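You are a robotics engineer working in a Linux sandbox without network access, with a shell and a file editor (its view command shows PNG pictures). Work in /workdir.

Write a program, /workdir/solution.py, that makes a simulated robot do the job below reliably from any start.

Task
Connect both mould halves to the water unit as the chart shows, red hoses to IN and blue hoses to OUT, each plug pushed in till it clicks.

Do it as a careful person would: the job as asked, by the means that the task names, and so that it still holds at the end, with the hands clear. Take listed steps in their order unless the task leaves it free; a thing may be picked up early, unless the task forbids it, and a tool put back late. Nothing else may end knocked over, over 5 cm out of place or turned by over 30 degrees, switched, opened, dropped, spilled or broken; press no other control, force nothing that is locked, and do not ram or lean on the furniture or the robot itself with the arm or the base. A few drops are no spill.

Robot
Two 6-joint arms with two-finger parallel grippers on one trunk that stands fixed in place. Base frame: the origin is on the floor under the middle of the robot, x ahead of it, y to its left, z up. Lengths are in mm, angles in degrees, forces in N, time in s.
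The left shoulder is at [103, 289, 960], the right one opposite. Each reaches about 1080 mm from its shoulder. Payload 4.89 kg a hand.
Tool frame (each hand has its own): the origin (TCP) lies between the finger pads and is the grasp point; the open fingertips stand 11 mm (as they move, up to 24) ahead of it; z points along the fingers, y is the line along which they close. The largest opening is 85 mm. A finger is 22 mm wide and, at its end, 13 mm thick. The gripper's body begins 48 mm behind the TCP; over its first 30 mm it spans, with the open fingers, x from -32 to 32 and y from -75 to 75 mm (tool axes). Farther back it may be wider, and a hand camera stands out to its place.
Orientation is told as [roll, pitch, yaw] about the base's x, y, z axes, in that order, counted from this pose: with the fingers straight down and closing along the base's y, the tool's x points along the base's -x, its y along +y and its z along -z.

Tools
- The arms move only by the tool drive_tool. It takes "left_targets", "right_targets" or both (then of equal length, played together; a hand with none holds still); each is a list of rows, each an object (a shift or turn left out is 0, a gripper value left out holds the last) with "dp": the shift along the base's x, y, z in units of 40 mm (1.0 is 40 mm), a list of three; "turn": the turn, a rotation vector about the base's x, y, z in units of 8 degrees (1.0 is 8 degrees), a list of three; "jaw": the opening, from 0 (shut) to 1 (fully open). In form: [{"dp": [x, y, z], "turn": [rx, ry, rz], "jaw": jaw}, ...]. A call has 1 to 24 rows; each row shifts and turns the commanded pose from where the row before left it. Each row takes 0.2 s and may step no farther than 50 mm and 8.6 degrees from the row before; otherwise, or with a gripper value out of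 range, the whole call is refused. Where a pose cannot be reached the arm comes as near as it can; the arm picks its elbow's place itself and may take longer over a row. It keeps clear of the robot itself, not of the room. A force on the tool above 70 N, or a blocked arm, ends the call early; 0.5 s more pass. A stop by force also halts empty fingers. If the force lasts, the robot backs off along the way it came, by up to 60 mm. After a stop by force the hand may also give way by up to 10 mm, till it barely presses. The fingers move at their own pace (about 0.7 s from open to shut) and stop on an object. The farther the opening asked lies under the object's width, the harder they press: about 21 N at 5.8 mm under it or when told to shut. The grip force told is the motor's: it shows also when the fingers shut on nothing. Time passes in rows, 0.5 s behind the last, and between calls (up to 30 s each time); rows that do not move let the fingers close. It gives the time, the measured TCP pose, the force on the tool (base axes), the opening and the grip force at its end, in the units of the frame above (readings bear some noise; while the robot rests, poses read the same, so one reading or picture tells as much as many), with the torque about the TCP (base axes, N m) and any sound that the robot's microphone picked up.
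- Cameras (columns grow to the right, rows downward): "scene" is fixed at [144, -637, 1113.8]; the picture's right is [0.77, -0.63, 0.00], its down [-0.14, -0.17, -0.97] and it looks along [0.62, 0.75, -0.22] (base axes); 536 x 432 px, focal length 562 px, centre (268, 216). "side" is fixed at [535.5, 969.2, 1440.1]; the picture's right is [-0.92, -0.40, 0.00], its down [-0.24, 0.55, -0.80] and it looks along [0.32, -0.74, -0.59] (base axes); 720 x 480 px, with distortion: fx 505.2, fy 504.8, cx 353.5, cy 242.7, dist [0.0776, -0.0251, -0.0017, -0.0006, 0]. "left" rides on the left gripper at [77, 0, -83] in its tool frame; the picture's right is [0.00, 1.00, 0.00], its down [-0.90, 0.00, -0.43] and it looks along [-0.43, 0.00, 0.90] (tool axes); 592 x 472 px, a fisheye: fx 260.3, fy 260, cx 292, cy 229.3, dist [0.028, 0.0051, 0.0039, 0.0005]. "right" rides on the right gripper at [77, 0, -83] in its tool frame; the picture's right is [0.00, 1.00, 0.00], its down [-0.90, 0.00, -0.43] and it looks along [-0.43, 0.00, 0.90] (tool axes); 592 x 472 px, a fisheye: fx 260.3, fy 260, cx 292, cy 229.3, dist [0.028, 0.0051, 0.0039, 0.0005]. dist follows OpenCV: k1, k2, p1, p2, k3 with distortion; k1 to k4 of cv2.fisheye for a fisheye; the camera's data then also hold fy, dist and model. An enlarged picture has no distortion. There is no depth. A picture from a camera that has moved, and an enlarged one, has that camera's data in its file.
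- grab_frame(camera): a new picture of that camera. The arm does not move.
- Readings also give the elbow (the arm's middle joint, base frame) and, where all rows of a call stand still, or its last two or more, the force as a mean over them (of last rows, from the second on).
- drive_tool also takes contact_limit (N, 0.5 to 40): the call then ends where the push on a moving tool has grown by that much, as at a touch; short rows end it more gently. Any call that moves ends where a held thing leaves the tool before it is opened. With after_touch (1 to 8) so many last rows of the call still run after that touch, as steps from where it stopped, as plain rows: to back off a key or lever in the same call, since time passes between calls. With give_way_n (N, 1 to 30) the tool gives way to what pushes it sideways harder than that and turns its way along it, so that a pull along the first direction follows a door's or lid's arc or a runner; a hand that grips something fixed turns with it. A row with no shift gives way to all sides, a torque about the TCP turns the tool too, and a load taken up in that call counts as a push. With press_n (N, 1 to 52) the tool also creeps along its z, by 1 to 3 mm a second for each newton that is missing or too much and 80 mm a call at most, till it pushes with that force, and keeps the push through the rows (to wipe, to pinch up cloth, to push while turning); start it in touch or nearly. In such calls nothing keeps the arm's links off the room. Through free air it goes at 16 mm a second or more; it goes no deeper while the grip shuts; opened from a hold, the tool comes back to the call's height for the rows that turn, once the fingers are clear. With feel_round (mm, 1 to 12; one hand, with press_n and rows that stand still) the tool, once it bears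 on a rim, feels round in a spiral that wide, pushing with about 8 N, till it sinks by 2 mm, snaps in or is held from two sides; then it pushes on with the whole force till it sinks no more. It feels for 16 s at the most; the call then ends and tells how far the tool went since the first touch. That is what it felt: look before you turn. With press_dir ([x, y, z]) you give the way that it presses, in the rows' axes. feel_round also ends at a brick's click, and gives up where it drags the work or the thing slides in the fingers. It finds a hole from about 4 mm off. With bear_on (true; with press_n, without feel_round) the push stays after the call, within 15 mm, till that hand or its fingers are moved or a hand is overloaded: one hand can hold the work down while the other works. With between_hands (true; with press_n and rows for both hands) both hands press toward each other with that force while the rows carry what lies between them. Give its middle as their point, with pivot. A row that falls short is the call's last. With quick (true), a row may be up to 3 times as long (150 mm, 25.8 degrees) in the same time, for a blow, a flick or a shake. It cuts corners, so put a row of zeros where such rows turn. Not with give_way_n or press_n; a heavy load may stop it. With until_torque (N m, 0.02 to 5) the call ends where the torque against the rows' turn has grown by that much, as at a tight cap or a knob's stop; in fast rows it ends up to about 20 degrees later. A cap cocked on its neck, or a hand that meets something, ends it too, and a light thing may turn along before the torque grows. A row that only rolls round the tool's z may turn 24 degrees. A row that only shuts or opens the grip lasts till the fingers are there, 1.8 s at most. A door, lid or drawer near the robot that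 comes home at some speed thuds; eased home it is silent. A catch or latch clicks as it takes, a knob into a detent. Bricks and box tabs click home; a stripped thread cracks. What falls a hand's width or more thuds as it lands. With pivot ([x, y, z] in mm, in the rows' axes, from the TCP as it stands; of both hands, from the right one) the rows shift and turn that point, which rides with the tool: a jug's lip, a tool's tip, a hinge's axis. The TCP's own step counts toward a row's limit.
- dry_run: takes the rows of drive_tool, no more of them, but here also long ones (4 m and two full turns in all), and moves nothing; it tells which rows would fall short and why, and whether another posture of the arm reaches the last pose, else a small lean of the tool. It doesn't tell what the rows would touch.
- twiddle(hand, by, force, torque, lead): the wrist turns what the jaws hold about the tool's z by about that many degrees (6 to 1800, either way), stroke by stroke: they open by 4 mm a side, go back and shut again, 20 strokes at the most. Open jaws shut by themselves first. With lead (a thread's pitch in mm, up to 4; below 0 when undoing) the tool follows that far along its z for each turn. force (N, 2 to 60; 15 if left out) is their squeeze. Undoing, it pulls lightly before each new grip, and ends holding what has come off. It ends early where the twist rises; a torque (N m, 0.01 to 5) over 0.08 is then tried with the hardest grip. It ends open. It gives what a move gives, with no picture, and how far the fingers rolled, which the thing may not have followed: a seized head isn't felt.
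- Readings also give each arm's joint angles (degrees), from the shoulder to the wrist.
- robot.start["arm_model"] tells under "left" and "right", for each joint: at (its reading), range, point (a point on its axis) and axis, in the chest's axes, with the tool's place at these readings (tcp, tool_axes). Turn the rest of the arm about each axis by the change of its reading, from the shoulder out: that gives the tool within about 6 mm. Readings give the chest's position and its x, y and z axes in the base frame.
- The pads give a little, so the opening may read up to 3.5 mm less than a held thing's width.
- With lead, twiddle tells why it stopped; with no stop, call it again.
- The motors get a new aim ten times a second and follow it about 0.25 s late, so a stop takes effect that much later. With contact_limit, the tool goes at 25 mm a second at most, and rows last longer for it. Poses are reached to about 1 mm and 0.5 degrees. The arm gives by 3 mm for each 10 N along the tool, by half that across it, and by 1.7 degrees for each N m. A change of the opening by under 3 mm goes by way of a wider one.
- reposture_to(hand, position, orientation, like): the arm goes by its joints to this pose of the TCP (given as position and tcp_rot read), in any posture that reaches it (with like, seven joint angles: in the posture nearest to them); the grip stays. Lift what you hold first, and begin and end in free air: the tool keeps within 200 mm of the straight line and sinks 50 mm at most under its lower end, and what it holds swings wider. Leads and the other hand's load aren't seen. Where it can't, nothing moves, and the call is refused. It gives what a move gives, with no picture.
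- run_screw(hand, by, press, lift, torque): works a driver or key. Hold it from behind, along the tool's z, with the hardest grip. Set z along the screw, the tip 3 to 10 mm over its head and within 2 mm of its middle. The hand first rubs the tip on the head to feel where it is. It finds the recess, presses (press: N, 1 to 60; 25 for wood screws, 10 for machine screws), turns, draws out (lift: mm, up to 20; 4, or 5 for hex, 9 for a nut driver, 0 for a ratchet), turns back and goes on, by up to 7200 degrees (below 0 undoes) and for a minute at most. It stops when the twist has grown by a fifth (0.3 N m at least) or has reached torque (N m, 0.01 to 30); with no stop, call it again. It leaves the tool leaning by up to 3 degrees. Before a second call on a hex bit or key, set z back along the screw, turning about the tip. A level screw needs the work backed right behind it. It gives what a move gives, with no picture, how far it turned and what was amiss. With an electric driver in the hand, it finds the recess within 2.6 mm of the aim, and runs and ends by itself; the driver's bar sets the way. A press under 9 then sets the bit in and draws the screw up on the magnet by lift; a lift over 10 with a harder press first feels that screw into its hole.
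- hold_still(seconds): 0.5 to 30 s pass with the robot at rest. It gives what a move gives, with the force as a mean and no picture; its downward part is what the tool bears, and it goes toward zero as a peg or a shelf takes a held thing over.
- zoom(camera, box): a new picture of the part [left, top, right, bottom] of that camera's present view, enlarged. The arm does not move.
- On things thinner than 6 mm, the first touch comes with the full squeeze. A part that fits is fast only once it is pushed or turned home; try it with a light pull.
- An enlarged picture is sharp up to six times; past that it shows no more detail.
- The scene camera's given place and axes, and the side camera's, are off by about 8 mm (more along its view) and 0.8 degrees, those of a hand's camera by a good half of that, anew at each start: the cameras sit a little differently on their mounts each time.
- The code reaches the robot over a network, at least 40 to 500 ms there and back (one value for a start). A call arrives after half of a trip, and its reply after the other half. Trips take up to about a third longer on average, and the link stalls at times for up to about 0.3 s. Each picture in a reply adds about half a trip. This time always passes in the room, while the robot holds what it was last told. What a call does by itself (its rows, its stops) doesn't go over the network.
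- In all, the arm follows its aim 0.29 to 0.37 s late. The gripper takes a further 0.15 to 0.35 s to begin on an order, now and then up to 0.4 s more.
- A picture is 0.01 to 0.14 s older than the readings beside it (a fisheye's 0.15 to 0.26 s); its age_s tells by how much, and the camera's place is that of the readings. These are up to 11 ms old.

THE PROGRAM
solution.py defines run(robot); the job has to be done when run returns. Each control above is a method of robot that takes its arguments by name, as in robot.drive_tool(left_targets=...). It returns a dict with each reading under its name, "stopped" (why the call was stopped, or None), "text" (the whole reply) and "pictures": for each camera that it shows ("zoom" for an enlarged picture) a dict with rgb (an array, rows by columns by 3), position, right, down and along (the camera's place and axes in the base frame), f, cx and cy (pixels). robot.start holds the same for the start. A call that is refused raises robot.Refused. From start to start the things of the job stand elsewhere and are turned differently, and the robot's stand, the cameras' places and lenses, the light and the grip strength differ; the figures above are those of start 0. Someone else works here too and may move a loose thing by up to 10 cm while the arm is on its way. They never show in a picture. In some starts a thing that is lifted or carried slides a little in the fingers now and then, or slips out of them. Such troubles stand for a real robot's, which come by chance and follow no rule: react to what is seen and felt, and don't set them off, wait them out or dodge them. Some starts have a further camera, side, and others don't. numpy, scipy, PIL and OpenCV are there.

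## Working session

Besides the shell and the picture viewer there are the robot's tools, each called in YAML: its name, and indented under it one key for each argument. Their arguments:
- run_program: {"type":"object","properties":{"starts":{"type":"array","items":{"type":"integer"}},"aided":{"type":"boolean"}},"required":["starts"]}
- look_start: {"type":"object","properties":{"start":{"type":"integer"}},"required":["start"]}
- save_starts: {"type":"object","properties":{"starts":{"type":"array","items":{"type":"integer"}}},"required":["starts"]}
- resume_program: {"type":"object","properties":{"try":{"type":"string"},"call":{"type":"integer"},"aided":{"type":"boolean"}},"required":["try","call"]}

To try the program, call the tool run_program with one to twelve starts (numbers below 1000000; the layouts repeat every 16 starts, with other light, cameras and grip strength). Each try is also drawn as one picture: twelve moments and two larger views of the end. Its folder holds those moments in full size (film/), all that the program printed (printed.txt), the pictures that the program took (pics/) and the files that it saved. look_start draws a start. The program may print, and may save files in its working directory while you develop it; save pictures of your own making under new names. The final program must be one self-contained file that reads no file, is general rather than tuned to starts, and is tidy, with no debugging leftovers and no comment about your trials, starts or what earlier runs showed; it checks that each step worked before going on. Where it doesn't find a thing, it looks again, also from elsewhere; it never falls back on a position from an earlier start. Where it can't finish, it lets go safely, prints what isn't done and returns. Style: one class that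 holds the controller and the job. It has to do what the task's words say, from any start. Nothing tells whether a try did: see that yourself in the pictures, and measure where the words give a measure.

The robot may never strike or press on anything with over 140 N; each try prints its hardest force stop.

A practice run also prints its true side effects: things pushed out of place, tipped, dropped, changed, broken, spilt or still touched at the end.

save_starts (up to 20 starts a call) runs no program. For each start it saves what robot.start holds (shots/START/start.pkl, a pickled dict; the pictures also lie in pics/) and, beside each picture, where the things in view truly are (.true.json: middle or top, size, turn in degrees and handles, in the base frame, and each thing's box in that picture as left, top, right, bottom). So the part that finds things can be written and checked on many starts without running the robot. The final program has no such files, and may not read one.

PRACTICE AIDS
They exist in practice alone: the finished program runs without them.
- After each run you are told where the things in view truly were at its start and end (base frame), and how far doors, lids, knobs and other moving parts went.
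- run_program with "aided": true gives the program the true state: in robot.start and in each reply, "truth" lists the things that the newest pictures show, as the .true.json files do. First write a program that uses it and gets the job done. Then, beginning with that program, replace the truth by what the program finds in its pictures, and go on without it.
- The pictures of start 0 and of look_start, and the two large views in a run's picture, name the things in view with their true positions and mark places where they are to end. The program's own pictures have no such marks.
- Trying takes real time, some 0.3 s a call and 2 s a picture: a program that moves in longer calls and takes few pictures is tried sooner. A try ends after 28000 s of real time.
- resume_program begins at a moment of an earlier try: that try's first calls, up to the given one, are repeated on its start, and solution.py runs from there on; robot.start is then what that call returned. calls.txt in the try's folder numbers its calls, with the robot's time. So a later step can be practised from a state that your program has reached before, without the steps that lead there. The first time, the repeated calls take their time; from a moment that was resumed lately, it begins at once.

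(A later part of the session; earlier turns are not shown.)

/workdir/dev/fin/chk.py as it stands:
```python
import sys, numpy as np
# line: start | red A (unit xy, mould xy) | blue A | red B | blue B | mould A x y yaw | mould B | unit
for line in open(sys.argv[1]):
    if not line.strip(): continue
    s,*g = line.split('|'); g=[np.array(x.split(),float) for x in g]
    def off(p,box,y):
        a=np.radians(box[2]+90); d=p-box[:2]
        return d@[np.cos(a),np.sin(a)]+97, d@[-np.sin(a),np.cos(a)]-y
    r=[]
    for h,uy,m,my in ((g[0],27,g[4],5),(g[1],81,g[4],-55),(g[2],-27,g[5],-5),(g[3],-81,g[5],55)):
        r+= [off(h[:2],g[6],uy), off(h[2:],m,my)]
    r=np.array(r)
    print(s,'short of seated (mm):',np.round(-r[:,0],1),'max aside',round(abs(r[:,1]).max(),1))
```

run_program:
  starts: [212,213,214,215,316,317,318,319,320,321,322,323]
  aided: false

```text
start 212: the program ran to its end; ended at 550 s after 175 calls; force stops 0; side effects: none; picture: runs/029_start212/film.png
truly, at the start (base frame, mm): red hose middle [642.0, 356.0, 745.0]; red hose plug middle [653.0, 150.0, 749.0], turned -155.0 degrees; red hose plug middle [743.0, 536.0, 749.0], turned -51.0 degrees; blue hose middle [804.0, 387.0, 745.0]; blue hose plug middle [829.0, 209.0, 749.0], turned -150.0 degrees; blue hose plug middle [875.0, 548.0, 749.0], turned -46.0 degrees; red hose middle [667.0, -93.0, 745.0]; red hose plug middle [737.0, 101.0, 749.0], turned -42.0 degrees; red hose plug middle [710.0, -294.0, 749.0], turned -146.0 degrees; blue hose middle [795.0, -100.0, 745.0]; blue hose plug middle [825.0, 75.0, 749.0], turned -31.0 degrees; blue hose plug middle [865.0, -264.0, 749.0], turned -135.0 degrees
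truly, at the end (base frame, mm): red hose middle [731.0, 252.0, 760.0]; red hose plug middle [872.0, 166.0, 772.0], turned -90.0 degrees; red hose plug middle [800.0, 370.0, 772.0], turned -84.0 degrees; blue hose middle [740.0, 251.0, 768.0]; blue hose plug middle [872.0, 219.0, 772.0], turned -88.0 degrees; blue hose plug middle [806.0, 311.0, 772.0], turned -85.0 degrees; red hose middle [762.0, 8.0, 761.0]; red hose plug middle [872.0, 112.0, 772.0], turned -90.0 degrees; red hose plug middle [866.0, -100.0, 772.0], turned -91.0 degrees; blue hose middle [767.0, 12.0, 767.0]; blue hose plug middle [872.0, 58.0, 772.0], turned -92.0 degrees; blue hose plug middle [867.0, -40.0, 772.0], turned -90.0 degrees; mould half middle [897.0, 375.0, 780.0], turned -84.0 degrees; mould half middle [963.0, -97.0, 780.0], turned -91.0 degrees; water unit middle [969.0, 138.0, 805.0], turned -90.0 degrees; hose chart middle [1136.0, 509.0, 873.0], turned -90.0 degrees
All eight plugs are clicked in.

start 213: the program ran to its end; ended at 560 s after 201 calls; force stops 0; side effects: none; picture: runs/029_start213/film.png
truly, at the start (base frame, mm): red hose middle [651.0, 293.0, 745.0]; red hose plug middle [693.0, 91.0, 749.0], turned -146.0 degrees; red hose plug middle [721.0, 486.0, 749.0], turned -42.0 degrees; blue hose middle [767.0, 341.0, 745.0]; blue hose plug middle [814.0, 169.0, 749.0], turned -143.0 degrees; blue hose plug middle [821.0, 511.0, 749.0], turned -39.0 degrees; red hose middle [727.0, -145.0, 745.0]; red hose plug middle [783.0, 53.0, 749.0], turned -38.0 degrees; red hose plug middle [783.0, -343.0, 749.0], turned -142.0 degrees; blue hose middle [768.0, -145.0, 745.0]; blue hose plug middle [818.0, 26.0, 749.0], turned -38.0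 degrees; blue hose plug middle [818.0, -316.0, 749.0], turned -142.0 degrees
truly, at the end (base frame, mm): red hose middle [733.0, 215.0, 761.0]; red hose plug middle [851.0, 117.0, 772.0], turned -90.0 degrees; red hose plug middle [830.0, 325.0, 772.0], turned -89.0 degrees; blue hose middle [740.0, 211.0, 769.0]; blue hose plug middle [851.0, 170.0, 772.0], turned -87.0 degrees; blue hose plug middle [832.0, 265.0, 772.0], turned -89.0 degrees; red hose middle [716.0, -36.0, 763.0]; red hose plug middle [851.0, 62.0, 772.0], turned -89.0 degrees; red hose plug middle [795.0, -141.0, 772.0], turned -90.0 degrees; blue hose middle [725.0, -17.0, 765.0]; blue hose plug middle [851.0, 9.0, 772.0], turned -92.0 degrees; blue hose plug middle [796.0, -82.0, 772.0], turned -90.0 degrees; mould half middle [892.0, -138.0, 780.0], turned -91.0 degrees; mould half middle [927.0, 323.0, 780.0], turned -88.0 degrees; water unit middle [948.0, 90.0, 805.0], turned -90.0 degrees; hose chart middle [1175.0, 344.0, 873.0], turned -89.0 degrees
All eight plugs are clicked in.

start 214: the program ran to its end; ended at 675 s after 232 calls; force stops 0; side effects: none; picture: runs/029_start214/film.png
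truly, at the start (base frame, mm): red hose middle [661.0, 362.0, 745.0]; red hose plug middle [708.0, 162.0, 749.0], turned -145.0 degrees; red hose plug middle [728.0, 557.0, 749.0], turned -41.0 degrees; blue hose middle [765.0, 407.0, 745.0]; blue hose plug middle [827.0, 240.0, 749.0], turned -138.0 degrees; blue hose plug middle [802.0, 581.0, 749.0], turned -34.0 degrees; red hose middle [714.0, -57.0, 745.0]; red hose plug middle [777.0, 139.0, 749.0], turned -40.0 degrees; red hose plug middle [765.0, -256.0, 749.0], turned -144.0 degrees; blue hose middle [779.0, -96.0, 745.0]; blue hose plug middle [815.0, 78.0, 749.0], turned -33.0 degrees; blue hose plug middle [844.0, -262.0, 749.0], turned -137.0 degrees
truly, at the end (base frame, mm): red hose middle [747.0, 321.0, 760.0]; red hose plug middle [860.0, 218.0, 772.0], turned -89.0 degrees; red hose plug middle [847.0, 436.0, 772.0], turned -85.0 degrees; blue hose middle [755.0, 317.0, 765.0]; blue hose plug middle [860.0, 272.0, 772.0], turned -88.0 degrees; blue hose plug middle [853.0, 376.0, 772.0], turned -86.0 degrees; red hose middle [750.0, 54.0, 763.0]; red hose plug middle [861.0, 164.0, 772.0], turned -89.0 degrees; red hose plug middle [852.0, -49.0, 772.0], turned -95.0 degrees; blue hose middle [758.0, 70.0, 765.0]; blue hose plug middle [861.0, 111.0, 772.0], turned -91.0 degrees; blue hose plug middle [857.0, 11.0, 772.0], turned -94.0 degrees; mould half middle [944.0, 440.0, 780.0], turned -85.0 degrees; mould half middle [949.0, -53.0, 780.0], turned -96.0 degrees; water unit middle [958.0, 192.0, 805.0], turned -89.0 degrees; hose chart middle [1162.0, 511.0, 873.0], turned -91.0 degrees
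Trying again, as the hand met something or lost the plug
Trying again, as there is no room for the fingers
Trying again, as the hand met something or lost the plug
All eight plugs are clicked in.

start 215: the program ran to its end; ended at 540 s after 209 calls; force stops 0; side effects: none; picture: runs/029_start215/film.png
truly, at the start (base frame, mm): red hose middle [653.0, 303.0, 745.0]; red hose plug middle [712.0, 106.0, 749.0], turned -141.0 degrees; red hose plug middle [709.0, 502.0, 749.0], turned -37.0 degrees; blue hose middle [804.0, 392.0, 745.0]; blue hose plug middle [815.0, 214.0, 749.0], turned -155.0 degrees; blue hose plug middle [890.0, 547.0, 749.0], turned -51.0 degrees; red hose middle [643.0, -8.0, 747.0]; red hose plug middle [692.0, 192.0, 750.0], turned -37.0 degrees; red hose plug middle [710.0, -203.0, 749.0], turned -140.0 degrees; blue hose middle [767.0, -115.0, 745.0]; blue hose plug middle [817.0, 56.0, 749.0], turned -38.0 degrees; blue hose plug middle [818.0, -285.0, 749.0], turned -142.0 degrees; mould half middle [927.0, 377.0, 780.0], turned -83.0 degrees
truly, at the end (base frame, mm): red hose middle [731.0, 258.0, 768.0]; red hose plug middle [851.0, 167.0, 772.0], turned -90.0 degrees; red hose plug middle [830.0, 370.0, 772.0], turned -83.0 degrees; blue hose middle [747.0, 243.0, 765.0]; blue hose plug middle [851.0, 220.0, 771.0], turned -88.0 degrees; blue hose plug middle [836.0, 312.0, 772.0], turned -85.0 degrees; red hose middle [759.0, 0.0, 760.0]; red hose plug middle [851.0, 113.0, 772.0], turned -90.0 degrees; red hose plug middle [878.0, -106.0, 772.0], turned -91.0 degrees; blue hose middle [764.0, 1.0, 765.0]; blue hose plug middle [851.0, 59.0, 772.0], turned -91.0 degrees; blue hose plug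 middle [879.0, -46.0, 772.0], turned -89.0 degrees; mould half middle [927.0, 377.0, 780.0], turned -83.0 degrees; mould half middle [975.0, -103.0, 780.0], turned -91.0 degrees; water unit middle [948.0, 140.0, 805.0], turned -90.0 degrees; hose chart middle [1171.0, 398.0, 873.0], turned -88.0 degrees
Trying again, as the hand met something or lost the plug
All eight plugs are clicked in.

start 316: the program ran to its end; ended at 582 s after 187 calls; force stops 0; side effects: none; picture: runs/029_start316/film.png
truly, at the start (base frame, mm): red hose middle [625.0, 286.0, 745.0]; red hose plug middle [683.0, 88.0, 749.0], turned -142.0 degrees; red hose plug middle [682.0, 484.0, 749.0], turned -38.0 degrees; blue hose middle [764.0, 378.0, 745.0]; blue hose plug middle [810.0, 205.0, 749.0], turned -143.0 degrees; blue hose plug middle [819.0, 547.0, 749.0], turned -40.0 degrees; red hose middle [695.0, -107.0, 745.0]; red hose plug middle [799.0, 71.0, 749.0], turned -52.0 degrees; red hose plug middle [701.0, -313.0, 749.0], turned -156.0 degrees; blue hose middle [769.0, -160.0, 745.0]; blue hose plug middle [810.0, 13.0, 749.0], turned -35.0 degrees; blue hose plug middle [827.0, -329.0, 749.0], turned -139.0 degrees
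truly, at the end (base frame, mm): red hose middle [747.0, 216.0, 759.0]; red hose plug middle [858.0, 116.0, 772.0], turned -91.0 degrees; red hose plug middle [853.0, 325.0, 772.0], turned -85.0 degrees; blue hose middle [757.0, 213.0, 765.0]; blue hose plug middle [859.0, 169.0, 772.0], turned -89.0 degrees; blue hose plug middle [858.0, 266.0, 772.0], turned -86.0 degrees; red hose middle [755.0, -41.0, 761.0]; red hose plug middle [857.0, 62.0, 772.0], turned -91.0 degrees; red hose plug middle [867.0, -153.0, 772.0], turned -97.0 degrees; blue hose middle [764.0, -41.0, 766.0]; blue hose plug middle [856.0, 8.0, 772.0], turned -93.0 degrees; blue hose plug middle [875.0, -93.0, 772.0], turned -96.0 degrees; mould half middle [950.0, 329.0, 780.0], turned -85.0 degrees; mould half middle [964.0, -161.0, 780.0], turned -98.0 degrees; water unit middle [955.0, 87.0, 805.0], turned -91.0 degrees; hose chart middle [1169.0, 408.0, 873.0], turned -94.0 degrees
Trying again, as the hand fell short
All eight plugs are clicked in.

start 317: the program ran to its end; ended at 519 s after 180 calls; force stops 0; side effects: none; picture: runs/029_start317/film.png
truly, at the start (base frame, mm): red hose middle [616.0, 337.0, 745.0]; red hose plug middle [647.0, 134.0, 749.0], turned -149.0 degrees; red hose plug middle [698.0, 526.0, 749.0], turned -46.0 degrees; blue hose middle [760.0, 388.0, 745.0]; blue hose plug middle [801.0, 214.0, 749.0], turned -145.0 degrees; blue hose plug middle [819.0, 556.0, 749.0], turned -41.0 degrees; red hose middle [845.0, -207.0, 745.0]; red hose plug middle [839.0, -2.0, 749.0], turned -21.0 degrees; red hose plug middle [957.0, -381.0, 749.0], turned -125.0 degrees; blue hose middle [717.0, -62.0, 745.0]; blue hose plug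 middle [714.0, 116.0, 749.0], turned -21.0 degrees; blue hose plug middle [816.0, -210.0, 749.0], turned -125.0 degrees
truly, at the end (base frame, mm): red hose middle [741.0, 258.0, 760.0]; red hose plug middle [864.0, 167.0, 772.0], turned -90.0 degrees; red hose plug middle [835.0, 372.0, 772.0], turned -81.0 degrees; blue hose middle [753.0, 255.0, 765.0]; blue hose plug middle [865.0, 220.0, 772.0], turned -88.0 degrees; blue hose plug middle [844.0, 313.0, 772.0], turned -82.0 degrees; red hose middle [775.0, 13.0, 759.0]; red hose plug middle [864.0, 113.0, 772.0], turned -91.0 degrees; red hose plug middle [899.0, -92.0, 772.0], turned -97.0 degrees; blue hose middle [784.0, 7.0, 765.0]; blue hose plug middle [863.0, 59.0, 772.0], turned -92.0 degrees; blue hose plug middle [906.0, -33.0, 772.0], turned -95.0 degrees; mould half middle [932.0, 383.0, 780.0], turned -81.0 degrees; mould half middle [995.0, -100.0, 780.0], turned -98.0 degrees; water unit middle [961.0, 139.0, 805.0], turned -91.0 degrees; hose chart middle [1169.0, 464.0, 873.0], turned -93.0 degrees
All eight plugs are clicked in.

start 318: the program ran to its end; ended at 525 s after 179 calls; force stops 0; side effects: none; picture: runs/029_start318/film.png
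truly, at the start (base frame, mm): red hose middle [695.0, 389.0, 745.0]; red hose plug middle [738.0, 188.0, 749.0], turned -146.0 degrees; red hose plug middle [765.0, 583.0, 749.0], turned -42.0 degrees; blue hose middle [768.0, 375.0, 745.0]; blue hose plug middle [818.0, 204.0, 749.0], turned -142.0 degrees; blue hose plug middle [818.0, 546.0, 749.0], turned -38.0 degrees; red hose middle [705.0, -123.0, 745.0]; red hose plug middle [747.0, 78.0, 749.0], turned -34.0 degrees; red hose plug middle [777.0, -317.0, 749.0], turned -138.0 degrees; blue hose middle [774.0, -128.0, 745.0]; blue hose plug middle [810.0, 46.0, 749.0], turned -33.0 degrees; blue hose plug middle [838.0, -295.0, 749.0], turned -137.0 degrees
truly, at the end (base frame, mm): red hose middle [745.0, 254.0, 759.0]; red hose plug middle [848.0, 149.0, 772.0], turned -90.0 degrees; red hose plug middle [855.0, 367.0, 772.0], turned -83.0 degrees; blue hose middle [754.0, 253.0, 764.0]; blue hose plug middle [848.0, 202.0, 772.0], turned -88.0 degrees; blue hose plug middle [863.0, 308.0, 772.0], turned -84.0 degrees; red hose middle [757.0, -12.0, 757.0]; red hose plug middle [848.0, 95.0, 772.0], turned -89.0 degrees; red hose plug middle [879.0, -109.0, 772.0], turned -90.0 degrees; blue hose middle [762.0, -11.0, 765.0]; blue hose plug middle [848.0, 42.0, 772.0], turned -92.0 degrees; blue hose plug middle [879.0, -49.0, 772.0], turned -89.0 degrees; mould half middle [952.0, 375.0, 780.0], turned -83.0 degrees; mould half middle [976.0, -104.0, 780.0], turned -90.0 degrees; water unit middle [945.0, 122.0, 805.0], turned -90.0 degrees
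All eight plugs are clicked in.

start 319: the program ran to its end; ended at 596 s after 209 calls; force stops 0; side effects: none; picture: runs/029_start319/film.png
truly, at the start (base frame, mm): red hose middle [621.0, 201.0, 746.0]; red hose plug middle [643.0, -5.0, 750.0], turned -153.0 degrees; red hose plug middle [708.0, 389.0, 749.0], turned -47.0 degrees; blue hose middle [763.0, 327.0, 745.0]; blue hose plug middle [806.0, 154.0, 749.0], turned -144.0 degrees; blue hose plug middle [820.0, 495.0, 749.0], turned -40.0 degrees; red hose middle [635.0, -41.0, 745.0]; red hose plug middle [711.0, 151.0, 749.0], turned -44.0 degrees; red hose plug middle [671.0, -243.0, 749.0], turned -148.0 degrees; blue hose middle [765.0, -96.0, 745.0]; blue hose plug middle [817.0, 75.0, 749.0], turned -38.0 degrees; blue hose plug middle [814.0, -267.0, 749.0], turned -142.0 degrees
truly, at the end (base frame, mm): red hose middle [732.0, 217.0, 758.0]; red hose plug middle [853.0, 121.0, 772.0], turned -88.0 degrees; red hose plug middle [822.0, 333.0, 772.0], turned -86.0 degrees; blue hose middle [738.0, 213.0, 766.0]; blue hose plug middle [850.0, 174.0, 772.0], turned -85.0 degrees; blue hose plug middle [827.0, 274.0, 772.0], turned -87.0 degrees; red hose middle [750.0, -46.0, 760.0]; red hose plug middle [855.0, 67.0, 772.0], turned -88.0 degrees; red hose plug middle [857.0, -154.0, 772.0], turned -87.0 degrees; blue hose middle [755.0, -41.0, 765.0]; blue hose plug middle [857.0, 14.0, 772.0], turned -89.0 degrees; blue hose plug middle [855.0, -94.0, 772.0], turned -87.0 degrees; mould half middle [919.0, 335.0, 780.0], turned -86.0 degrees; mould half middle [954.0, -145.0, 780.0], turned -88.0 degrees; water unit middle [951.0, 98.0, 805.0], turned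 -88.0 degrees; hose chart middle [1169.0, 440.0, 873.0], turned -87.0 degrees
All eight plugs are clicked in.

start 320: the program ran to its end; ended at 596 s after 199 calls; force stops 0; side effects: none; picture: runs/029_start320/film.png
truly, at the start (base frame, mm): red hose middle [629.0, 321.0, 745.0]; red hose plug middle [699.0, 127.0, 749.0], turned -138.0 degrees; red hose plug middle [673.0, 522.0, 749.0], turned -34.0 degrees; blue hose middle [771.0, 367.0, 745.0]; blue hose plug middle [811.0, 194.0, 749.0], turned -145.0 degrees; blue hose plug middle [831.0, 535.0, 749.0], turned -41.0 degrees; red hose middle [724.0, -90.0, 745.0]; red hose plug middle [781.0, 108.0, 749.0], turned -38.0 degrees; red hose plug middle [780.0, -288.0, 749.0], turned -142.0 degrees; blue hose middle [781.0, -81.0, 745.0]; blue hose plug middle [818.0, 94.0, 749.0], turned -34.0 degrees; blue hose plug middle [844.0, -247.0, 749.0], turned -138.0 degrees
truly, at the end (base frame, mm): red hose middle [736.0, 275.0, 762.0]; red hose plug middle [851.0, 167.0, 772.0], turned -90.0 degrees; red hose plug middle [833.0, 386.0, 772.0], turned -93.0 degrees; blue hose middle [740.0, 269.0, 768.0]; blue hose plug middle [851.0, 220.0, 772.0], turned -88.0 degrees; blue hose plug middle [831.0, 326.0, 772.0], turned -93.0 degrees; red hose middle [753.0, 9.0, 761.0]; red hose plug middle [851.0, 113.0, 772.0], turned -90.0 degrees; red hose plug middle [871.0, -92.0, 772.0], turned -92.0 degrees; blue hose middle [760.0, 10.0, 766.0]; blue hose plug middle [851.0, 59.0, 772.0], turned -92.0 degrees; blue hose plug middle [873.0, -32.0, 772.0], turned -91.0 degrees; mould half middle [930.0, 377.0, 780.0], turned -92.0 degrees; mould half middle [968.0, -90.0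, 780.0], turned -92.0 degrees; water unit middle [948.0, 140.0, 805.0], turned -90.0 degrees; hose chart middle [1157.0, 423.0, 873.0], turned -90.0 degrees
All eight plugs are clicked in.

start 321: the program ran to its end; ended at 567 s after 196 calls; force stops 0; side effects: none; picture: runs/029_start321/film.png
truly, at the start (base frame, mm): red hose middle [622.0, 305.0, 745.0]; red hose plug middle [682.0, 108.0, 749.0], turned -141.0 degrees; red hose plug middle [675.0, 504.0, 749.0], turned -37.0 degrees; blue hose middle [759.0, 380.0, 745.0]; blue hose plug middle [808.0, 208.0, 749.0], turned -143.0 degrees; blue hose plug middle [811.0, 550.0, 749.0], turned -39.0 degrees; red hose middle [719.0, -155.0, 745.0]; red hose plug middle [744.0, 49.0, 749.0], turned -29.0 degrees; red hose plug middle [806.0, -342.0, 749.0], turned -133.0 degrees; blue hose middle [750.0, -51.0, 748.0]; blue hose plug middle [798.0, 122.0, 749.0], turned -37.0 degrees; blue hose plug middle [800.0, -220.0, 749.0], turned -142.0 degrees; mould half middle [913.0, 375.0, 780.0], turned -95.0 degrees
truly, at the end (base frame, mm): red hose middle [727.0, 274.0, 764.0]; red hose plug middle [851.0, 167.0, 772.0], turned -90.0 degrees; red hose plug middle [817.0, 387.0, 772.0], turned -93.0 degrees; blue hose middle [733.0, 274.0, 764.0]; blue hose plug middle [851.0, 220.0, 772.0], turned -88.0 degrees; blue hose plug middle [812.0, 329.0, 772.0], turned -96.0 degrees; red hose middle [753.0, 12.0, 760.0]; red hose plug middle [851.0, 112.0, 772.0], turned -90.0 degrees; red hose plug middle [872.0, -92.0, 772.0], turned -96.0 degrees; blue hose middle [764.0, 5.0, 768.0]; blue hose plug middle [851.0, 59.0, 772.0], turned -91.0 degrees; blue hose plug middle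 [880.0, -33.0, 772.0], turned -96.0 degrees; mould half middle [913.0, 375.0, 780.0], turned -95.0 degrees; mould half middle [969.0, -99.0, 780.0], turned -97.0 degrees; water unit middle [948.0, 140.0, 805.0], turned -90.0 degrees; hose chart middle [1164.0, 447.0, 873.0], turned -94.0 degrees
All eight plugs are clicked in.

start 322: the program ran to its end; ended at 594 s after 210 calls; force stops 0; side effects: none; picture: runs/029_start322/film.png
truly, at the start (base frame, mm): red hose middle [682.0, 312.0, 745.0]; red hose plug middle [711.0, 108.0, 749.0], turned -150.0 degrees; red hose plug middle [765.0, 500.0, 749.0], turned -46.0 degrees; blue hose middle [767.0, 320.0, 745.0]; blue hose plug middle [798.0, 145.0, 749.0], turned -148.0 degrees; blue hose plug middle [835.0, 484.0, 749.0], turned -44.0 degrees; red hose middle [699.0, -168.0, 745.0]; red hose plug middle [752.0, 31.0, 749.0], turned -37.0 degrees; red hose plug middle [759.0, -365.0, 749.0], turned -141.0 degrees; blue hose middle [781.0, -170.0, 745.0]; blue hose plug middle [824.0, 3.0, 749.0], turned -36.0 degrees; blue hose plug middle [837.0, -339.0, 749.0], turned -140.0 degrees; mould half middle [910.0, -149.0, 780.0], turned -90.0 degrees
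truly, at the end (base frame, mm): red hose middle [724.0, 212.0, 759.0]; red hose plug middle [851.0, 117.0, 771.0], turned -90.0 degrees; red hose plug middle [811.0, 322.0, 771.0], turned -90.0 degrees; blue hose middle [730.0, 205.0, 768.0]; blue hose plug middle [851.0, 170.0, 772.0], turned -88.0 degrees; blue hose plug middle [811.0, 263.0, 772.0], turned -90.0 degrees; red hose middle [727.0, -44.0, 764.0]; red hose plug middle [851.0, 63.0, 772.0], turned -90.0 degrees; red hose plug middle [813.0, -154.0, 772.0], turned -89.0 degrees; blue hose middle [732.0, -30.0, 765.0]; blue hose plug middle [851.0, 9.0, 772.0], turned -92.0 degrees; blue hose plug middle [813.0, -95.0, 772.0], turned -88.0 degrees; mould half middle [908.0, 318.0, 780.0], turned -90.0 degrees; mould half middle [910.0, -149.0, 780.0], turned -90.0 degrees; water unit middle [948.0, 90.0, 805.0], turned -90.0 degrees; hose chart middle [1150.0, 437.0, 873.0], turned -87.0 degrees
Trying again, as the hand met something or lost the plug
All eight plugs are clicked in.

start 323: the program ran to its end; ended at 543 s after 202 calls; force stops 0; side effects: none; picture: runs/029_start323/film.png
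truly, at the start (base frame, mm): red hose middle [702.0, 408.0, 745.0]; red hose plug middle [745.0, 206.0, 749.0], turned -146.0 degrees; red hose plug middle [773.0, 601.0, 749.0], turned -42.0 degrees; blue hose middle [791.0, 429.0, 745.0]; blue hose plug middle [820.0, 253.0, 749.0], turned -149.0 degrees; blue hose plug middle [861.0, 592.0, 749.0], turned -45.0 degrees; red hose middle [658.0, -111.0, 745.0]; red hose plug middle [683.0, 94.0, 749.0], turned -29.0 degrees; red hose plug middle [745.0, -297.0, 749.0], turned -133.0 degrees; blue hose middle [762.0, -131.0, 745.0]; blue hose plug middle [801.0, 43.0, 749.0], turned -34.0 degrees; blue hose plug middle [824.0, -298.0, 749.0], turned -138.0 degrees
truly, at the end (base frame, mm): red hose middle [751.0, 280.0, 760.0]; red hose plug middle [851.0, 167.0, 772.0], turned -90.0 degrees; red hose plug middle [860.0, 393.0, 771.0], turned -89.0 degrees; blue hose middle [755.0, 278.0, 767.0]; blue hose plug middle [851.0, 220.0, 772.0], turned -88.0 degrees; blue hose plug middle [861.0, 334.0, 772.0], turned -90.0 degrees; red hose middle [763.0, 28.0, 760.0]; red hose plug middle [851.0, 113.0, 772.0], turned -91.0 degrees; red hose plug middle [892.0, -75.0, 772.0], turned -117.0 degrees; blue hose middle [791.0, 16.0, 760.0]; blue hose plug middle [851.0, 59.0, 772.0], turned -91.0 degrees; blue hose plug middle [919.0, -22.0, 772.0], turned -115.0 degrees; mould half middle [957.0, 390.0, 780.0], turned -89.0 degrees; mould half middle [980.0, -116.0, 780.0], turned -118.0 degrees; water unit middle [948.0, 140.0, 805.0], turned -90.0 degrees; hose chart middle [1175.0, 430.0, 873.0], turned -92.0 degrees
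All eight plugs are clicked in.
```

```bash
cd /workdir/dev/fin && cat > 029.txt <<'EOF'
212|872 166 800 370|872 219 806 311|872 112 866 -100|872 58 867 -40|897 375 -84|963 -97 -91|969 138 -90
213|851 117 830 325|851 170 832 265|851 62 795 -141|851 9 796 -82|927 323 -88|892 -138 -91|948 90 -90
214|860 218 847 436|860 272 853 376|861 164 852 -49|861 111 857 11|944 440 -85|949 -53 -96|958 192 -89
215|851 167 830 370|851 220 836 312|851 113 878 -106|851 59 879 -46|927 377 -83|975 -103 -91|948 140 -90
316|858 116 853 325|859 169 858 266|857 62 867 -153|856 8 875 -93|950 329 -85|964 -161 -98|955 87 -91
317|864 167 835 372|865 220 844 313|864 113 899 -92|863 59 906 -33|932 383 -81|995 -100 -98|961 139 -91
318|848 149 855 367|848 202 863 308|848 95 879 -109|848 42 879 -49|952 375 -83|976 -104 -90|945 122 -90
319|853 121 822 333|850 174 827 274|855 67 857 -154|857 14 855 -94|919 335 -86|954 -145 -88|951 98 -88
320|851 167 833 386|851 220 831 326|851 113 871 -92|851 59 873 -32|930 377 -92|968 -90 -92|948 140 -90
321|851 167 817 387|851 220 812 329|851 112 872 -92|851 59 880 -33|913 375 -95|969 -99 -97|948 140 -90
322|851 117 811 322|851 170 811 263|851 63 813 -154|851 9 813 -95|908 318 -90|910 -149 -90|948 90 -90
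323|851 167 860 393|851 220 861 334|851 113 892 -75|851 59 919 -22|957 390 -89|980 -116 -118|948 140 -90
EOF
python3 chk.py 029.txt; cd /workdir; cat runs/029_start316/calls.txt | head -5; ls runs/029_start316/pics | wc -l
```

```text
212 short of seated (mm): [-0.  -0.  -0.   0.2 -0.  -0.1 -0.  -0. ] max aside 1.0
213 short of seated (mm): [-0.  -0.1 -0.  -0.  -0.  -0.1 -0.  -0. ] max aside 1.0
214 short of seated (mm): [ 0.5 -0.  -0.4 -0.8  0.5 -0.1  1.4  1.2] max aside 1.7
215 short of seated (mm): [-0.   0.1 -0.   1.2 -0.  -0.1 -0.  -0. ] max aside 1.6
316 short of seated (mm): [ 0.5 -0.   0.4  0.1  0.5  0.2  0.6  0.6] max aside 0.7
317 short of seated (mm): [ 0.5  0.5  0.4  0.9 -0.5 -0.8 -0.4  0.5] max aside 1.7
318 short of seated (mm): [-0.   0.3 -0.  -0.5 -0.  -0.  -0.  -0. ] max aside 1.1
319 short of seated (mm): [ 0.1 -0.1  1.3 -1.   0.   0.3 -0.1  0.2] max aside 1.5
320 short of seated (mm): [-0.   0.3 -0.   0.2 -0.  -0.1 -0.  -0. ] max aside 1.0
321 short of seated (mm): [-0.  -0.3 -0.  -0.4 -0.   0.1 -0.  -0.6] max aside 1.4
322 short of seated (mm): [-0. -0. -0. -0. -0. -0. -0. -0.] max aside 1.0
323 short of seated (mm): [-0.  -0.1 -0.  -0.  -0.  -0.1 -0.   1. ] max aside 1.0
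1 3.0 s drive_tool
2 3.6 s zoom
3 4.6 s zoom
4 5.5 s zoom
5 6.6 s zoom
110
```

View /workdir/runs/029_start316/film.png

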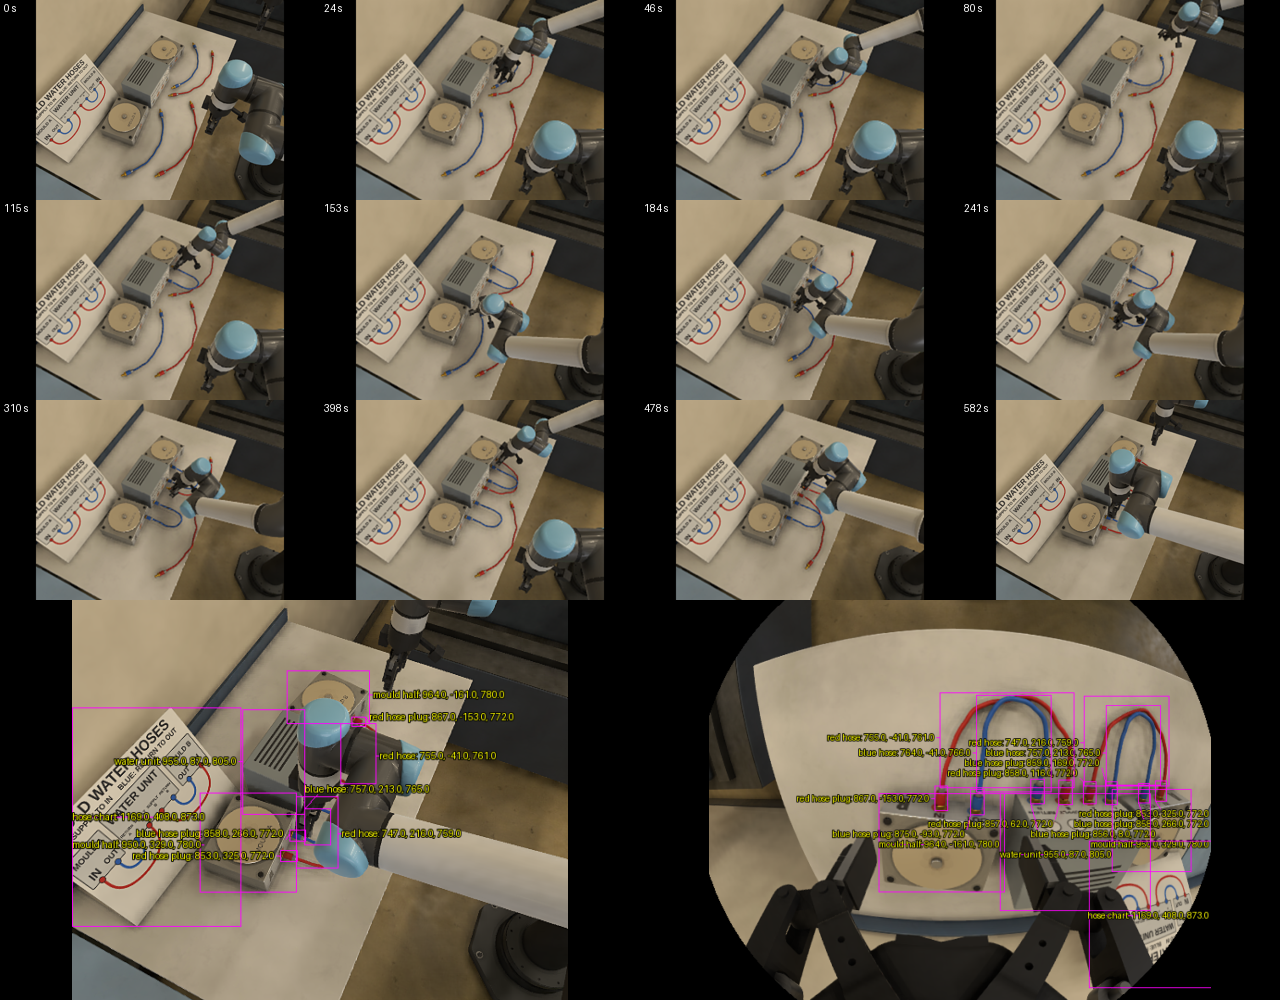

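View /workdir/runs/029_start214/film.png

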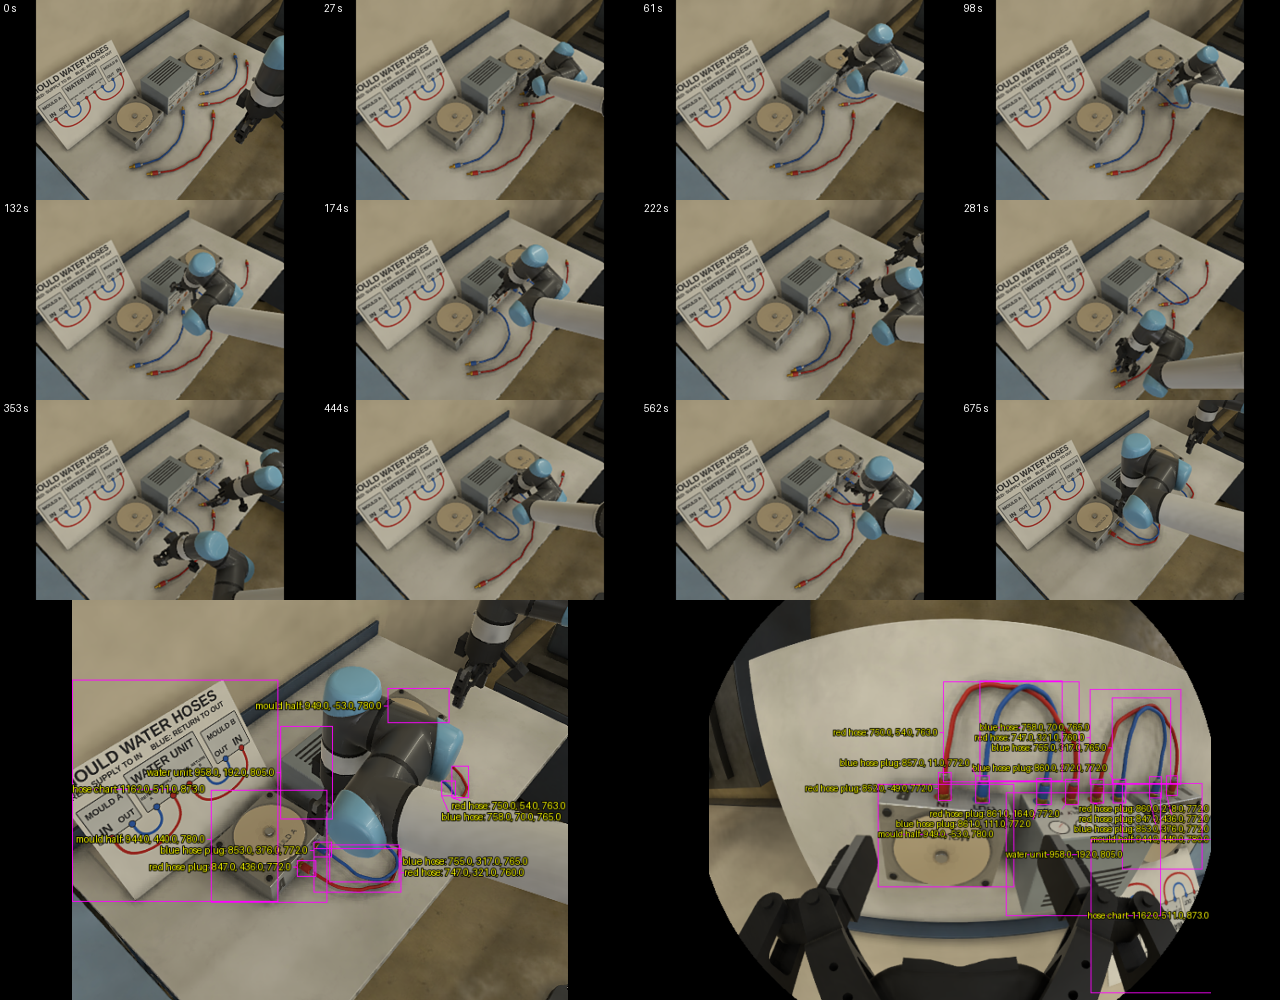

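```bash
cd /workdir && python3 - <<'EOF'
import re
for s in ('028_start204','028_start210','029_start214','029_start215','029_start316','029_start322'):
    L=[l.split() for l in open(f'runs/{s}/calls.txt')]
    out='';t0=0
    for n,t,_,k in [l[:4] for l in L]:
        t=float(t)
        out+= {'drive_tool':f'{t-t0:.0f} ','zoom':f'Z{n} ','grab_frame':f'G{n} '}[k]
        t0=t
    print(s); print(re.sub(r'(G\d+ G\d+ )',r'\1\n   ',out))
EOF
ls runs/029_start316/pics | head -20; cat dev/dbg.py
```

```text
028_start204
3 Z2 Z3 Z4 Z5 4 G7 G8 
   8 6 Z11 3 3 2 6 Z16 4 2 Z19 4 2 Z22 4 2 Z25 5 4 3 2 2 3 2 2 7 3 G36 G37 
   8 6 Z40 3 3 2 12 Z45 4 2 Z48 6 4 3 2 3 2 2 7 3 G58 G59 
   7 6 Z62 4 3 2 7 Z67 4 2 Z70 5 4 2 2 2 3 2 2 7 4 G81 G82 
   7 6 Z85 3 3 2 12 Z90 3 Z92 6 4 3 3 2 2 7 4 G101 G102 
   6 6 Z105 4 3 2 6 Z110 6 4 3 2 3 2 2 7 4 G120 G121 
   6 6 Z124 3 3 2 4 2 6 4 G132 G133 
   3 Z135 Z136 4 Z138 Z139 7 6 Z142 4 3 2 11 Z147 5 4 3 2 3 2 2 7 3 G157 G158 
   5 6 Z161 4 3 2 10 Z166 6 4 3 2 3 2 2 7 4 G176 G177 
   5 6 Z180 4 3 2 12 Z185 4 2 Z188 5 4 2 2 3 2 2 7 4 G198 G199 
   
028_start210
3 Z2 Z3 Z4 Z5 3 G7 G8 
   8 6 Z11 4 2 2 4 4 2 7 3 G20 G21 
   7 6 Z24 3 3 2 5 Z29 2 Z31 6 4 3 2 2 1 2 7 3 G41 G42 
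   8 6 Z45 3 3 3 2 11 Z51 6 4 3 2 1 2 7 3 G60 G61 
   6 6 Z64 4 2 2 6 Z69 2 Z71 6 4 3 2 3 1 2 7 3 G81 G82 
   6 6 Z85 4 3 2 10 Z90 2 Z92 5 4 2 2 3 1 2 7 3 G102 G103 
   9 6 Z106 3 3 2 2 7 3 G113 G114 
   3 Z116 Z117 3 Z119 Z120 10 6 Z123 3 2 2 5 4 2 7 3 G132 G133 
   6 6 Z136 4 2 2 10 Z141 6 3 2 2 1 2 7 3 G150 G151 
   6 6 Z154 3 2 2 9 Z159 6 4 2 2 2 1 2 7 3 G169 G170 
   5 6 Z173 3 2 2 8 Z178 5 4 3 2 2 1 2 7 3 G188 G189 
   5 6 Z192 3 2 2 9 Z197 5 4 2 2 1 2 7 3 G206 G207 
   
029_start214
3 Z2 Z3 Z4 Z5 3 G7 G8 
   7 6 Z11 3 2 2 6 Z16 5 4 2 2 3 1 2 6 4 G26 G27 
   7 6 Z30 3 3 2 12 Z35 5 4 2 3 1 2 7 4 G44 G45 
   6 6 Z48 3 2 2 6 Z53 5 3 2 2 1 2 7 4 G62 G63 
   7 6 Z66 3 2 2 4 2 6 4 G74 G75 
   3 Z77 Z78 3 Z80 Z81 8 6 Z84 3 2 2 3 4 2 8 4 G93 G94 
   7 6 Z97 3 3 2 11 Z102 5 4 3 2 3 1 2 7 4 G112 G113 
   6 6 Z116 7 4 G119 G120 
   3 Z122 Z123 3 Z125 Z126 7 6 Z129 3 2 2 5 4 2 8 3 G138 G139 
   6 6 Z142 4 3 2 9 Z147 5 4 2 2 2 1 2 7 4 G157 G158 
   5 6 Z161 3 2 2 3 2 6 3 G169 G170 
   3 Z172 Z173 3 Z175 Z176 5 6 Z179 3 2 2 10 Z184 5 4 2 3 1 2 7 3 G193 G194 
   5 6 Z197 3 3 2 9 Z202 5 4 3 2 3 1 2 7 4 G212 G213 
   5 6 Z216 3 3 2 11 Z221 5 4 3 2 2 1 2 7 4 G231 G232 
   
029_start215
2 Z2 Z3 Z4 Z5 3 G7 G8 
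   7 6 Z11 3 3 2 5 Z16 2 Z18 5 4 2 2 2 1 2 6 3 G28 G29 
   6 6 Z32 3 2 2 11 Z37 5 3 2 2 2 2 1 2 6 3 G48 G49 
   6 5 Z52 3 2 2 6 Z57 5 3 2 2 2 1 1 7 3 G67 G68 
   7 5 Z71 3 2 2 3 4 2 7 3 G80 G81 
   6 5 Z84 3 2 2 11 Z89 4 4 2 2 2 1 2 7 2 G99 G100 
   5 1 Z103 3 6 Z106 2 2 2 2 10 Z112 2 Z114 5 4 2 2 2 1 2 6 3 G124 G125 
   5 6 Z128 3 2 2 12 Z133 1 Z135 5 3 2 2 2 1 2 6 2 G145 G146 
   4 6 Z149 3 2 2 2 2 6 3 G157 G158 
   2 Z160 Z161 3 Z163 Z164 6 6 Z167 4 2 2 8 Z172 2 Z174 4 2 Z177 4 2 Z180 5 4 3 2 1 2 6 3 G189 G190 
   4 5 Z193 3 2 2 10 Z198 5 3 2 2 2 1 2 6 3 G208 G209 
   
029_start316
3 Z2 Z3 Z4 Z5 3 G7 G8 
   6 6 Z11 4 3 3 6 Z16 5 4 3 2 3 2 2 7 3 G26 G27 
   7 6 Z30 4 3 2 12 Z35 2 Z37 5 4 3 3 2 2 7 3 G46 G47 
   6 6 Z50 2 3 3 2 7 Z56 3 2 Z59 6 3 2 3 2 2 7 4 G68 G69 
   6 6 Z72 3 3 2 12 Z77 4 2 Z80 5 4 3 2 3 2 2 7 4 G90 G91 
   6 6 Z94 4 3 2 6 Z99 2 Z101 5 4 3 2 3 2 2 7 4 G111 G112 
   5 6 Z115 4 3 2 11 Z120 2 Z122 4 2 Z125 5 4 3 2 3 2 2 7 3 G135 G136 
   5 6 Z139 4 4 2 10 Z144 2 Z146 5 4 3 3 2 3 7 4 G155 G156 
   5 6 6 4 G161 G162 
   3 Z164 Z165 4 Z167 Z168 6 6 Z171 4 3 2 12 Z176 5 4 3 2 3 2 2 7 4 G186 G187 
   
029_start322
2 Z2 Z3 Z4 Z5 3 G7 G8 
   7 6 Z11 3 2 2 4 4 2 8 3 G20 G21 
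   6 6 Z24 3 2 2 2 2 6 3 G32 G33 
   3 Z35 Z36 3 Z38 Z39 6 6 Z42 2 3 2 2 6 Z48 2 Z50 5 4 3 2 2 1 2 6 3 G60 G61 
   6 6 Z64 3 2 2 11 Z69 5 4 2 2 2 2 1 2 7 3 G80 G81 
   6 6 Z84 3 2 2 6 Z89 2 Z91 6 4 2 2 1 2 7 3 G100 G101 
   7 6 Z104 4 2 2 11 Z109 2 Z111 5 4 2 2 1 2 7 3 G120 G121 
   8 6 Z124 3 3 2 6 4 2 7 4 G133 G134 
   5 6 Z137 4 3 2 10 Z142 5 4 2 2 1 2 7 3 G151 G152 
   5 6 Z155 3 2 2 8 Z160 5 4 3 2 1 2 7 3 G169 G170 
   4 6 Z173 3 2 2 8 Z178 2 Z180 5 4 3 2 2 1 2 7 3 G190 G191 
   4 6 Z194 3 2 2 9 Z199 5 4 2 2 2 1 2 7 3 G209 G210 
   
000_left.json
000_left.png
000_right.json
000_right.png
000_scene.json
000_scene.png
000_side.json
000_side.png
002_zoom.json
002_zoom.png
003_zoom.json
003_zoom.png
004_zoom.json
004_zoom.png
006_zoom.json
006_zoom.png
008_left.json
008_left.png
009_right.json
009_right.png


# ---- development harness ----
import pickle, os, traceback
LOG = open('log.txt', 'a')
def r1(x): return np.round(np.array(x, float), 1).tolist()
def six(T): return r1([*T[:3, 3], *Rotation.from_matrix(T[:3, :3]).as_euler('ZYX', degrees=True)])
class Dbg(HoseFitter):
    n = 0
    truth = None
    def log(s, *a): print('%6.1f' % s.now['t'], *a, file=LOG, flush=True)
    def __init__(s, robot):
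        super().__init__(robot)
        for name in ('zoom', 'grab_frame'):
            pass
    def wide_view(s, h):
        v = super().wide_view(h); s.wide = s.n; return v
    def keep(s, hand, reply, key):
        s.n += 1; s.truth = reply.get('truth')
        pickle.dump({'pic': dict(reply['pictures'][key]), 'hand': hand, 'truth': s.truth, 'camera': s.camera[hand], 'boxes': s.boxes, 'table': s.table,
                     'filled': [k.name for k in s.sockets if k.filled],
                     'read': {k: v for k, v in s.now.items() if k != 'pictures'}}, open('v%03d.pkl' % s.n, 'wb'))
        return reply
    def drive(s, rows, **o):
        ok = super().drive(rows, **o)
        h = list(rows)[0]
        heard = [l for l in s.now['text'].splitlines() if l.startswith('heard')]
        if len(rows) == 1 or heard or not ok:
            s.log('   drv', h[0], len(rows[h]), o.get('contact_limit', ''), s.now[h + '_position'], s.now[h + '_tcp_rot'], 'F', s.now[h + '_wrist_force'], 'w', s.now[h + '_grip_width'], s.now[h + '_grasp_force'], (s.now['stopped'] or '')[:90], *heard)
        return ok
    def vs_truth(s, pose, colour):
        T = [t for t in s.truth or [] if t['name'] == colour + ' hose plug']
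        if not T: return ''
        t = min(T, key=lambda t: np.linalg.norm(t['centre'] - pose[:3, 3]))
        return 'err %s tilt %s' % (six(np.linalg.inv(frame(t['centre'], t['yaw'] + 90)) @ pose)[:5], t['tilt'])
    def fit_plug(s, view, guess, colour, sigma, starts, nose):
        p, q = super().fit_plug(view, guess, colour, sigma, starts, nose)
        s.log(' hover' if nose else ' held', 'v%03d' % s.n, 'q %.2f' % q, 'd', six(np.linalg.inv(guess) @ p)[:5], 'at', six(p)[:5], s.vs_truth(p, colour)); s.lastplug = p
        return p, q
    def fit_rings(s, view, guess, rings, sigma, reaches, starts=((),), arc=175):
        p, q = super().fit_rings(view, guess, rings, sigma, reaches, starts, arc)
        if arc < 170: s.log(' ring', 'q %.2f' % q, 'd', six(np.linalg.inv(guess) @ p)[:3], 'at', six(p)[:4], 'tip', r1(local(p, place(s.lastplug, (TIP, 0, 0)))))
        return p, q
    def find_boxes(s):
        super().find_boxes(); s.log('survey', s.n, {k: six(v)[:4] for k, v in s.boxes.items()}, [r1(c - CAMERA) for c in s.camera.values()])
    def follow_boxes(s):
        old = dict(s.boxes); super().follow_boxes()
        moved = {k: six(v)[:4] for k, v in s.boxes.items() if v is not old[k]}
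        s.log('follow', s.n, moved, ''.join('.xX'[k.filled + k.latched] for k in s.sockets))
        if moved: print('moved', end='; ')
    def lies_under(s, a, b):
        n = s.n; u = super().lies_under(a, b)
        if s.n > n: s.log(' UNDER', 'v%03d' % s.n, a.socket.name, b.socket.name, u); print('cross', u, end='; ')
        return u
    def secure(s, k):
        s.log('SECURE', k.name); print('secure', end='; '); super().secure(k)
    def look_over(s):
        hoses = super().look_over()
        s.log('jobs v%03d' % s.wide, ' | '.join('%s %s' % (h.socket.name, [[round(x) for x in (*p.pose[:2, 3], yaw_of(p.pose), 100 * p.score)] for p in h.plugs]) for h in hoses))
        return hoses
    def say(s, g): return 'way %s at %s yaw %.0f lean %s open %.0f room %.1f merit %.1f %s' % ('C' if g.way is TO_CONNECT else 'P' if g.way is BY_THE_PLUG else 'H', r1(g.spot[:2, 3]), yaw_of(g.spot), six(g.tool @ FINGERS_DOWN)[4:], g.opening, s.hand_room(g.tool, g.opening), g.merit, g.usable)
    def pick(s, hand, g):
        s.log('CHOSE', hand, g.colour, s.say(g)); return super().pick(hand, g)
    def plan_grasp(s, pose, colour, way, view, margin):
        g = super().plan_grasp(pose, colour, way, view, margin)
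        if margin == 0: s.log(' regrasp', 'v%03d' % s.n, s.say(g))
        return g
    def connect(s, hand, socket):
        s.log(' connect', socket.name); return super().connect(hand, socket)
    def shift(s, hand, g, m):
        s.log(' SHIFT', r1(place(m, g.spot[:3, 3]) - g.spot[:3, 3]), r1(yaw_of(m))); print('shift', end='; '); return super().shift(hand, g, m)
    def attempt(s, hoses):
        try: super().attempt(hoses)
        except Exception as e:
            s.log(' SETBACK', repr(e)); raise
    def plan_roll(s, *a):
        r = super().plan_roll(*a)
        if r: s.log(' roll', r)
        return r
    def enter(s, *a):
        d = super().enter(*a); s.log(' enter depth %.1f' % d)
        return d
    def make_fast(s, *a):
        if not s.clicked: s.log(' press_home'); print('shoulder', end='; ')
        return super().make_fast(*a)
    def is_fast(s, *a):
        d = super().is_fast(*a); s.log(' fast', d, 'clicked', s.clicked); return d
import sys
class Tap:
    def __init__(s, robot): s.robot = robot
    def __getattr__(s, k): return getattr(s.robot, k)
    def zoom(s, camera, box): return s.job.keep(camera, s.robot.zoom(camera=camera, box=box), 'zoom')
    def grab_frame(s, camera): return s.job.keep(camera, s.robot.grab_frame(camera=camera), camera)
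def run(robot):
    tap = Tap(robot); job = Dbg(tap); tap.job = job
    job.run()
    print('t=%.0f pics=%d tries=%d' % (job.now['t'], job.n, sum(k.tries for k in job.sockets)))
```

```bash
cd /workdir && cat dev/mk.sh && sh dev/mk.sh && wc -l solution.py
```

```text
#!/bin/bash
cd /workdir; cat dev/main.py dev/dbg.py > solution.py; python3 -m pyflakes dev/main.py 2>/dev/null; python3 -c "import ast;ast.parse(open('solution.py').read())"; wc -l dev/main.py
1151 dev/main.py
1248 solution.py
```

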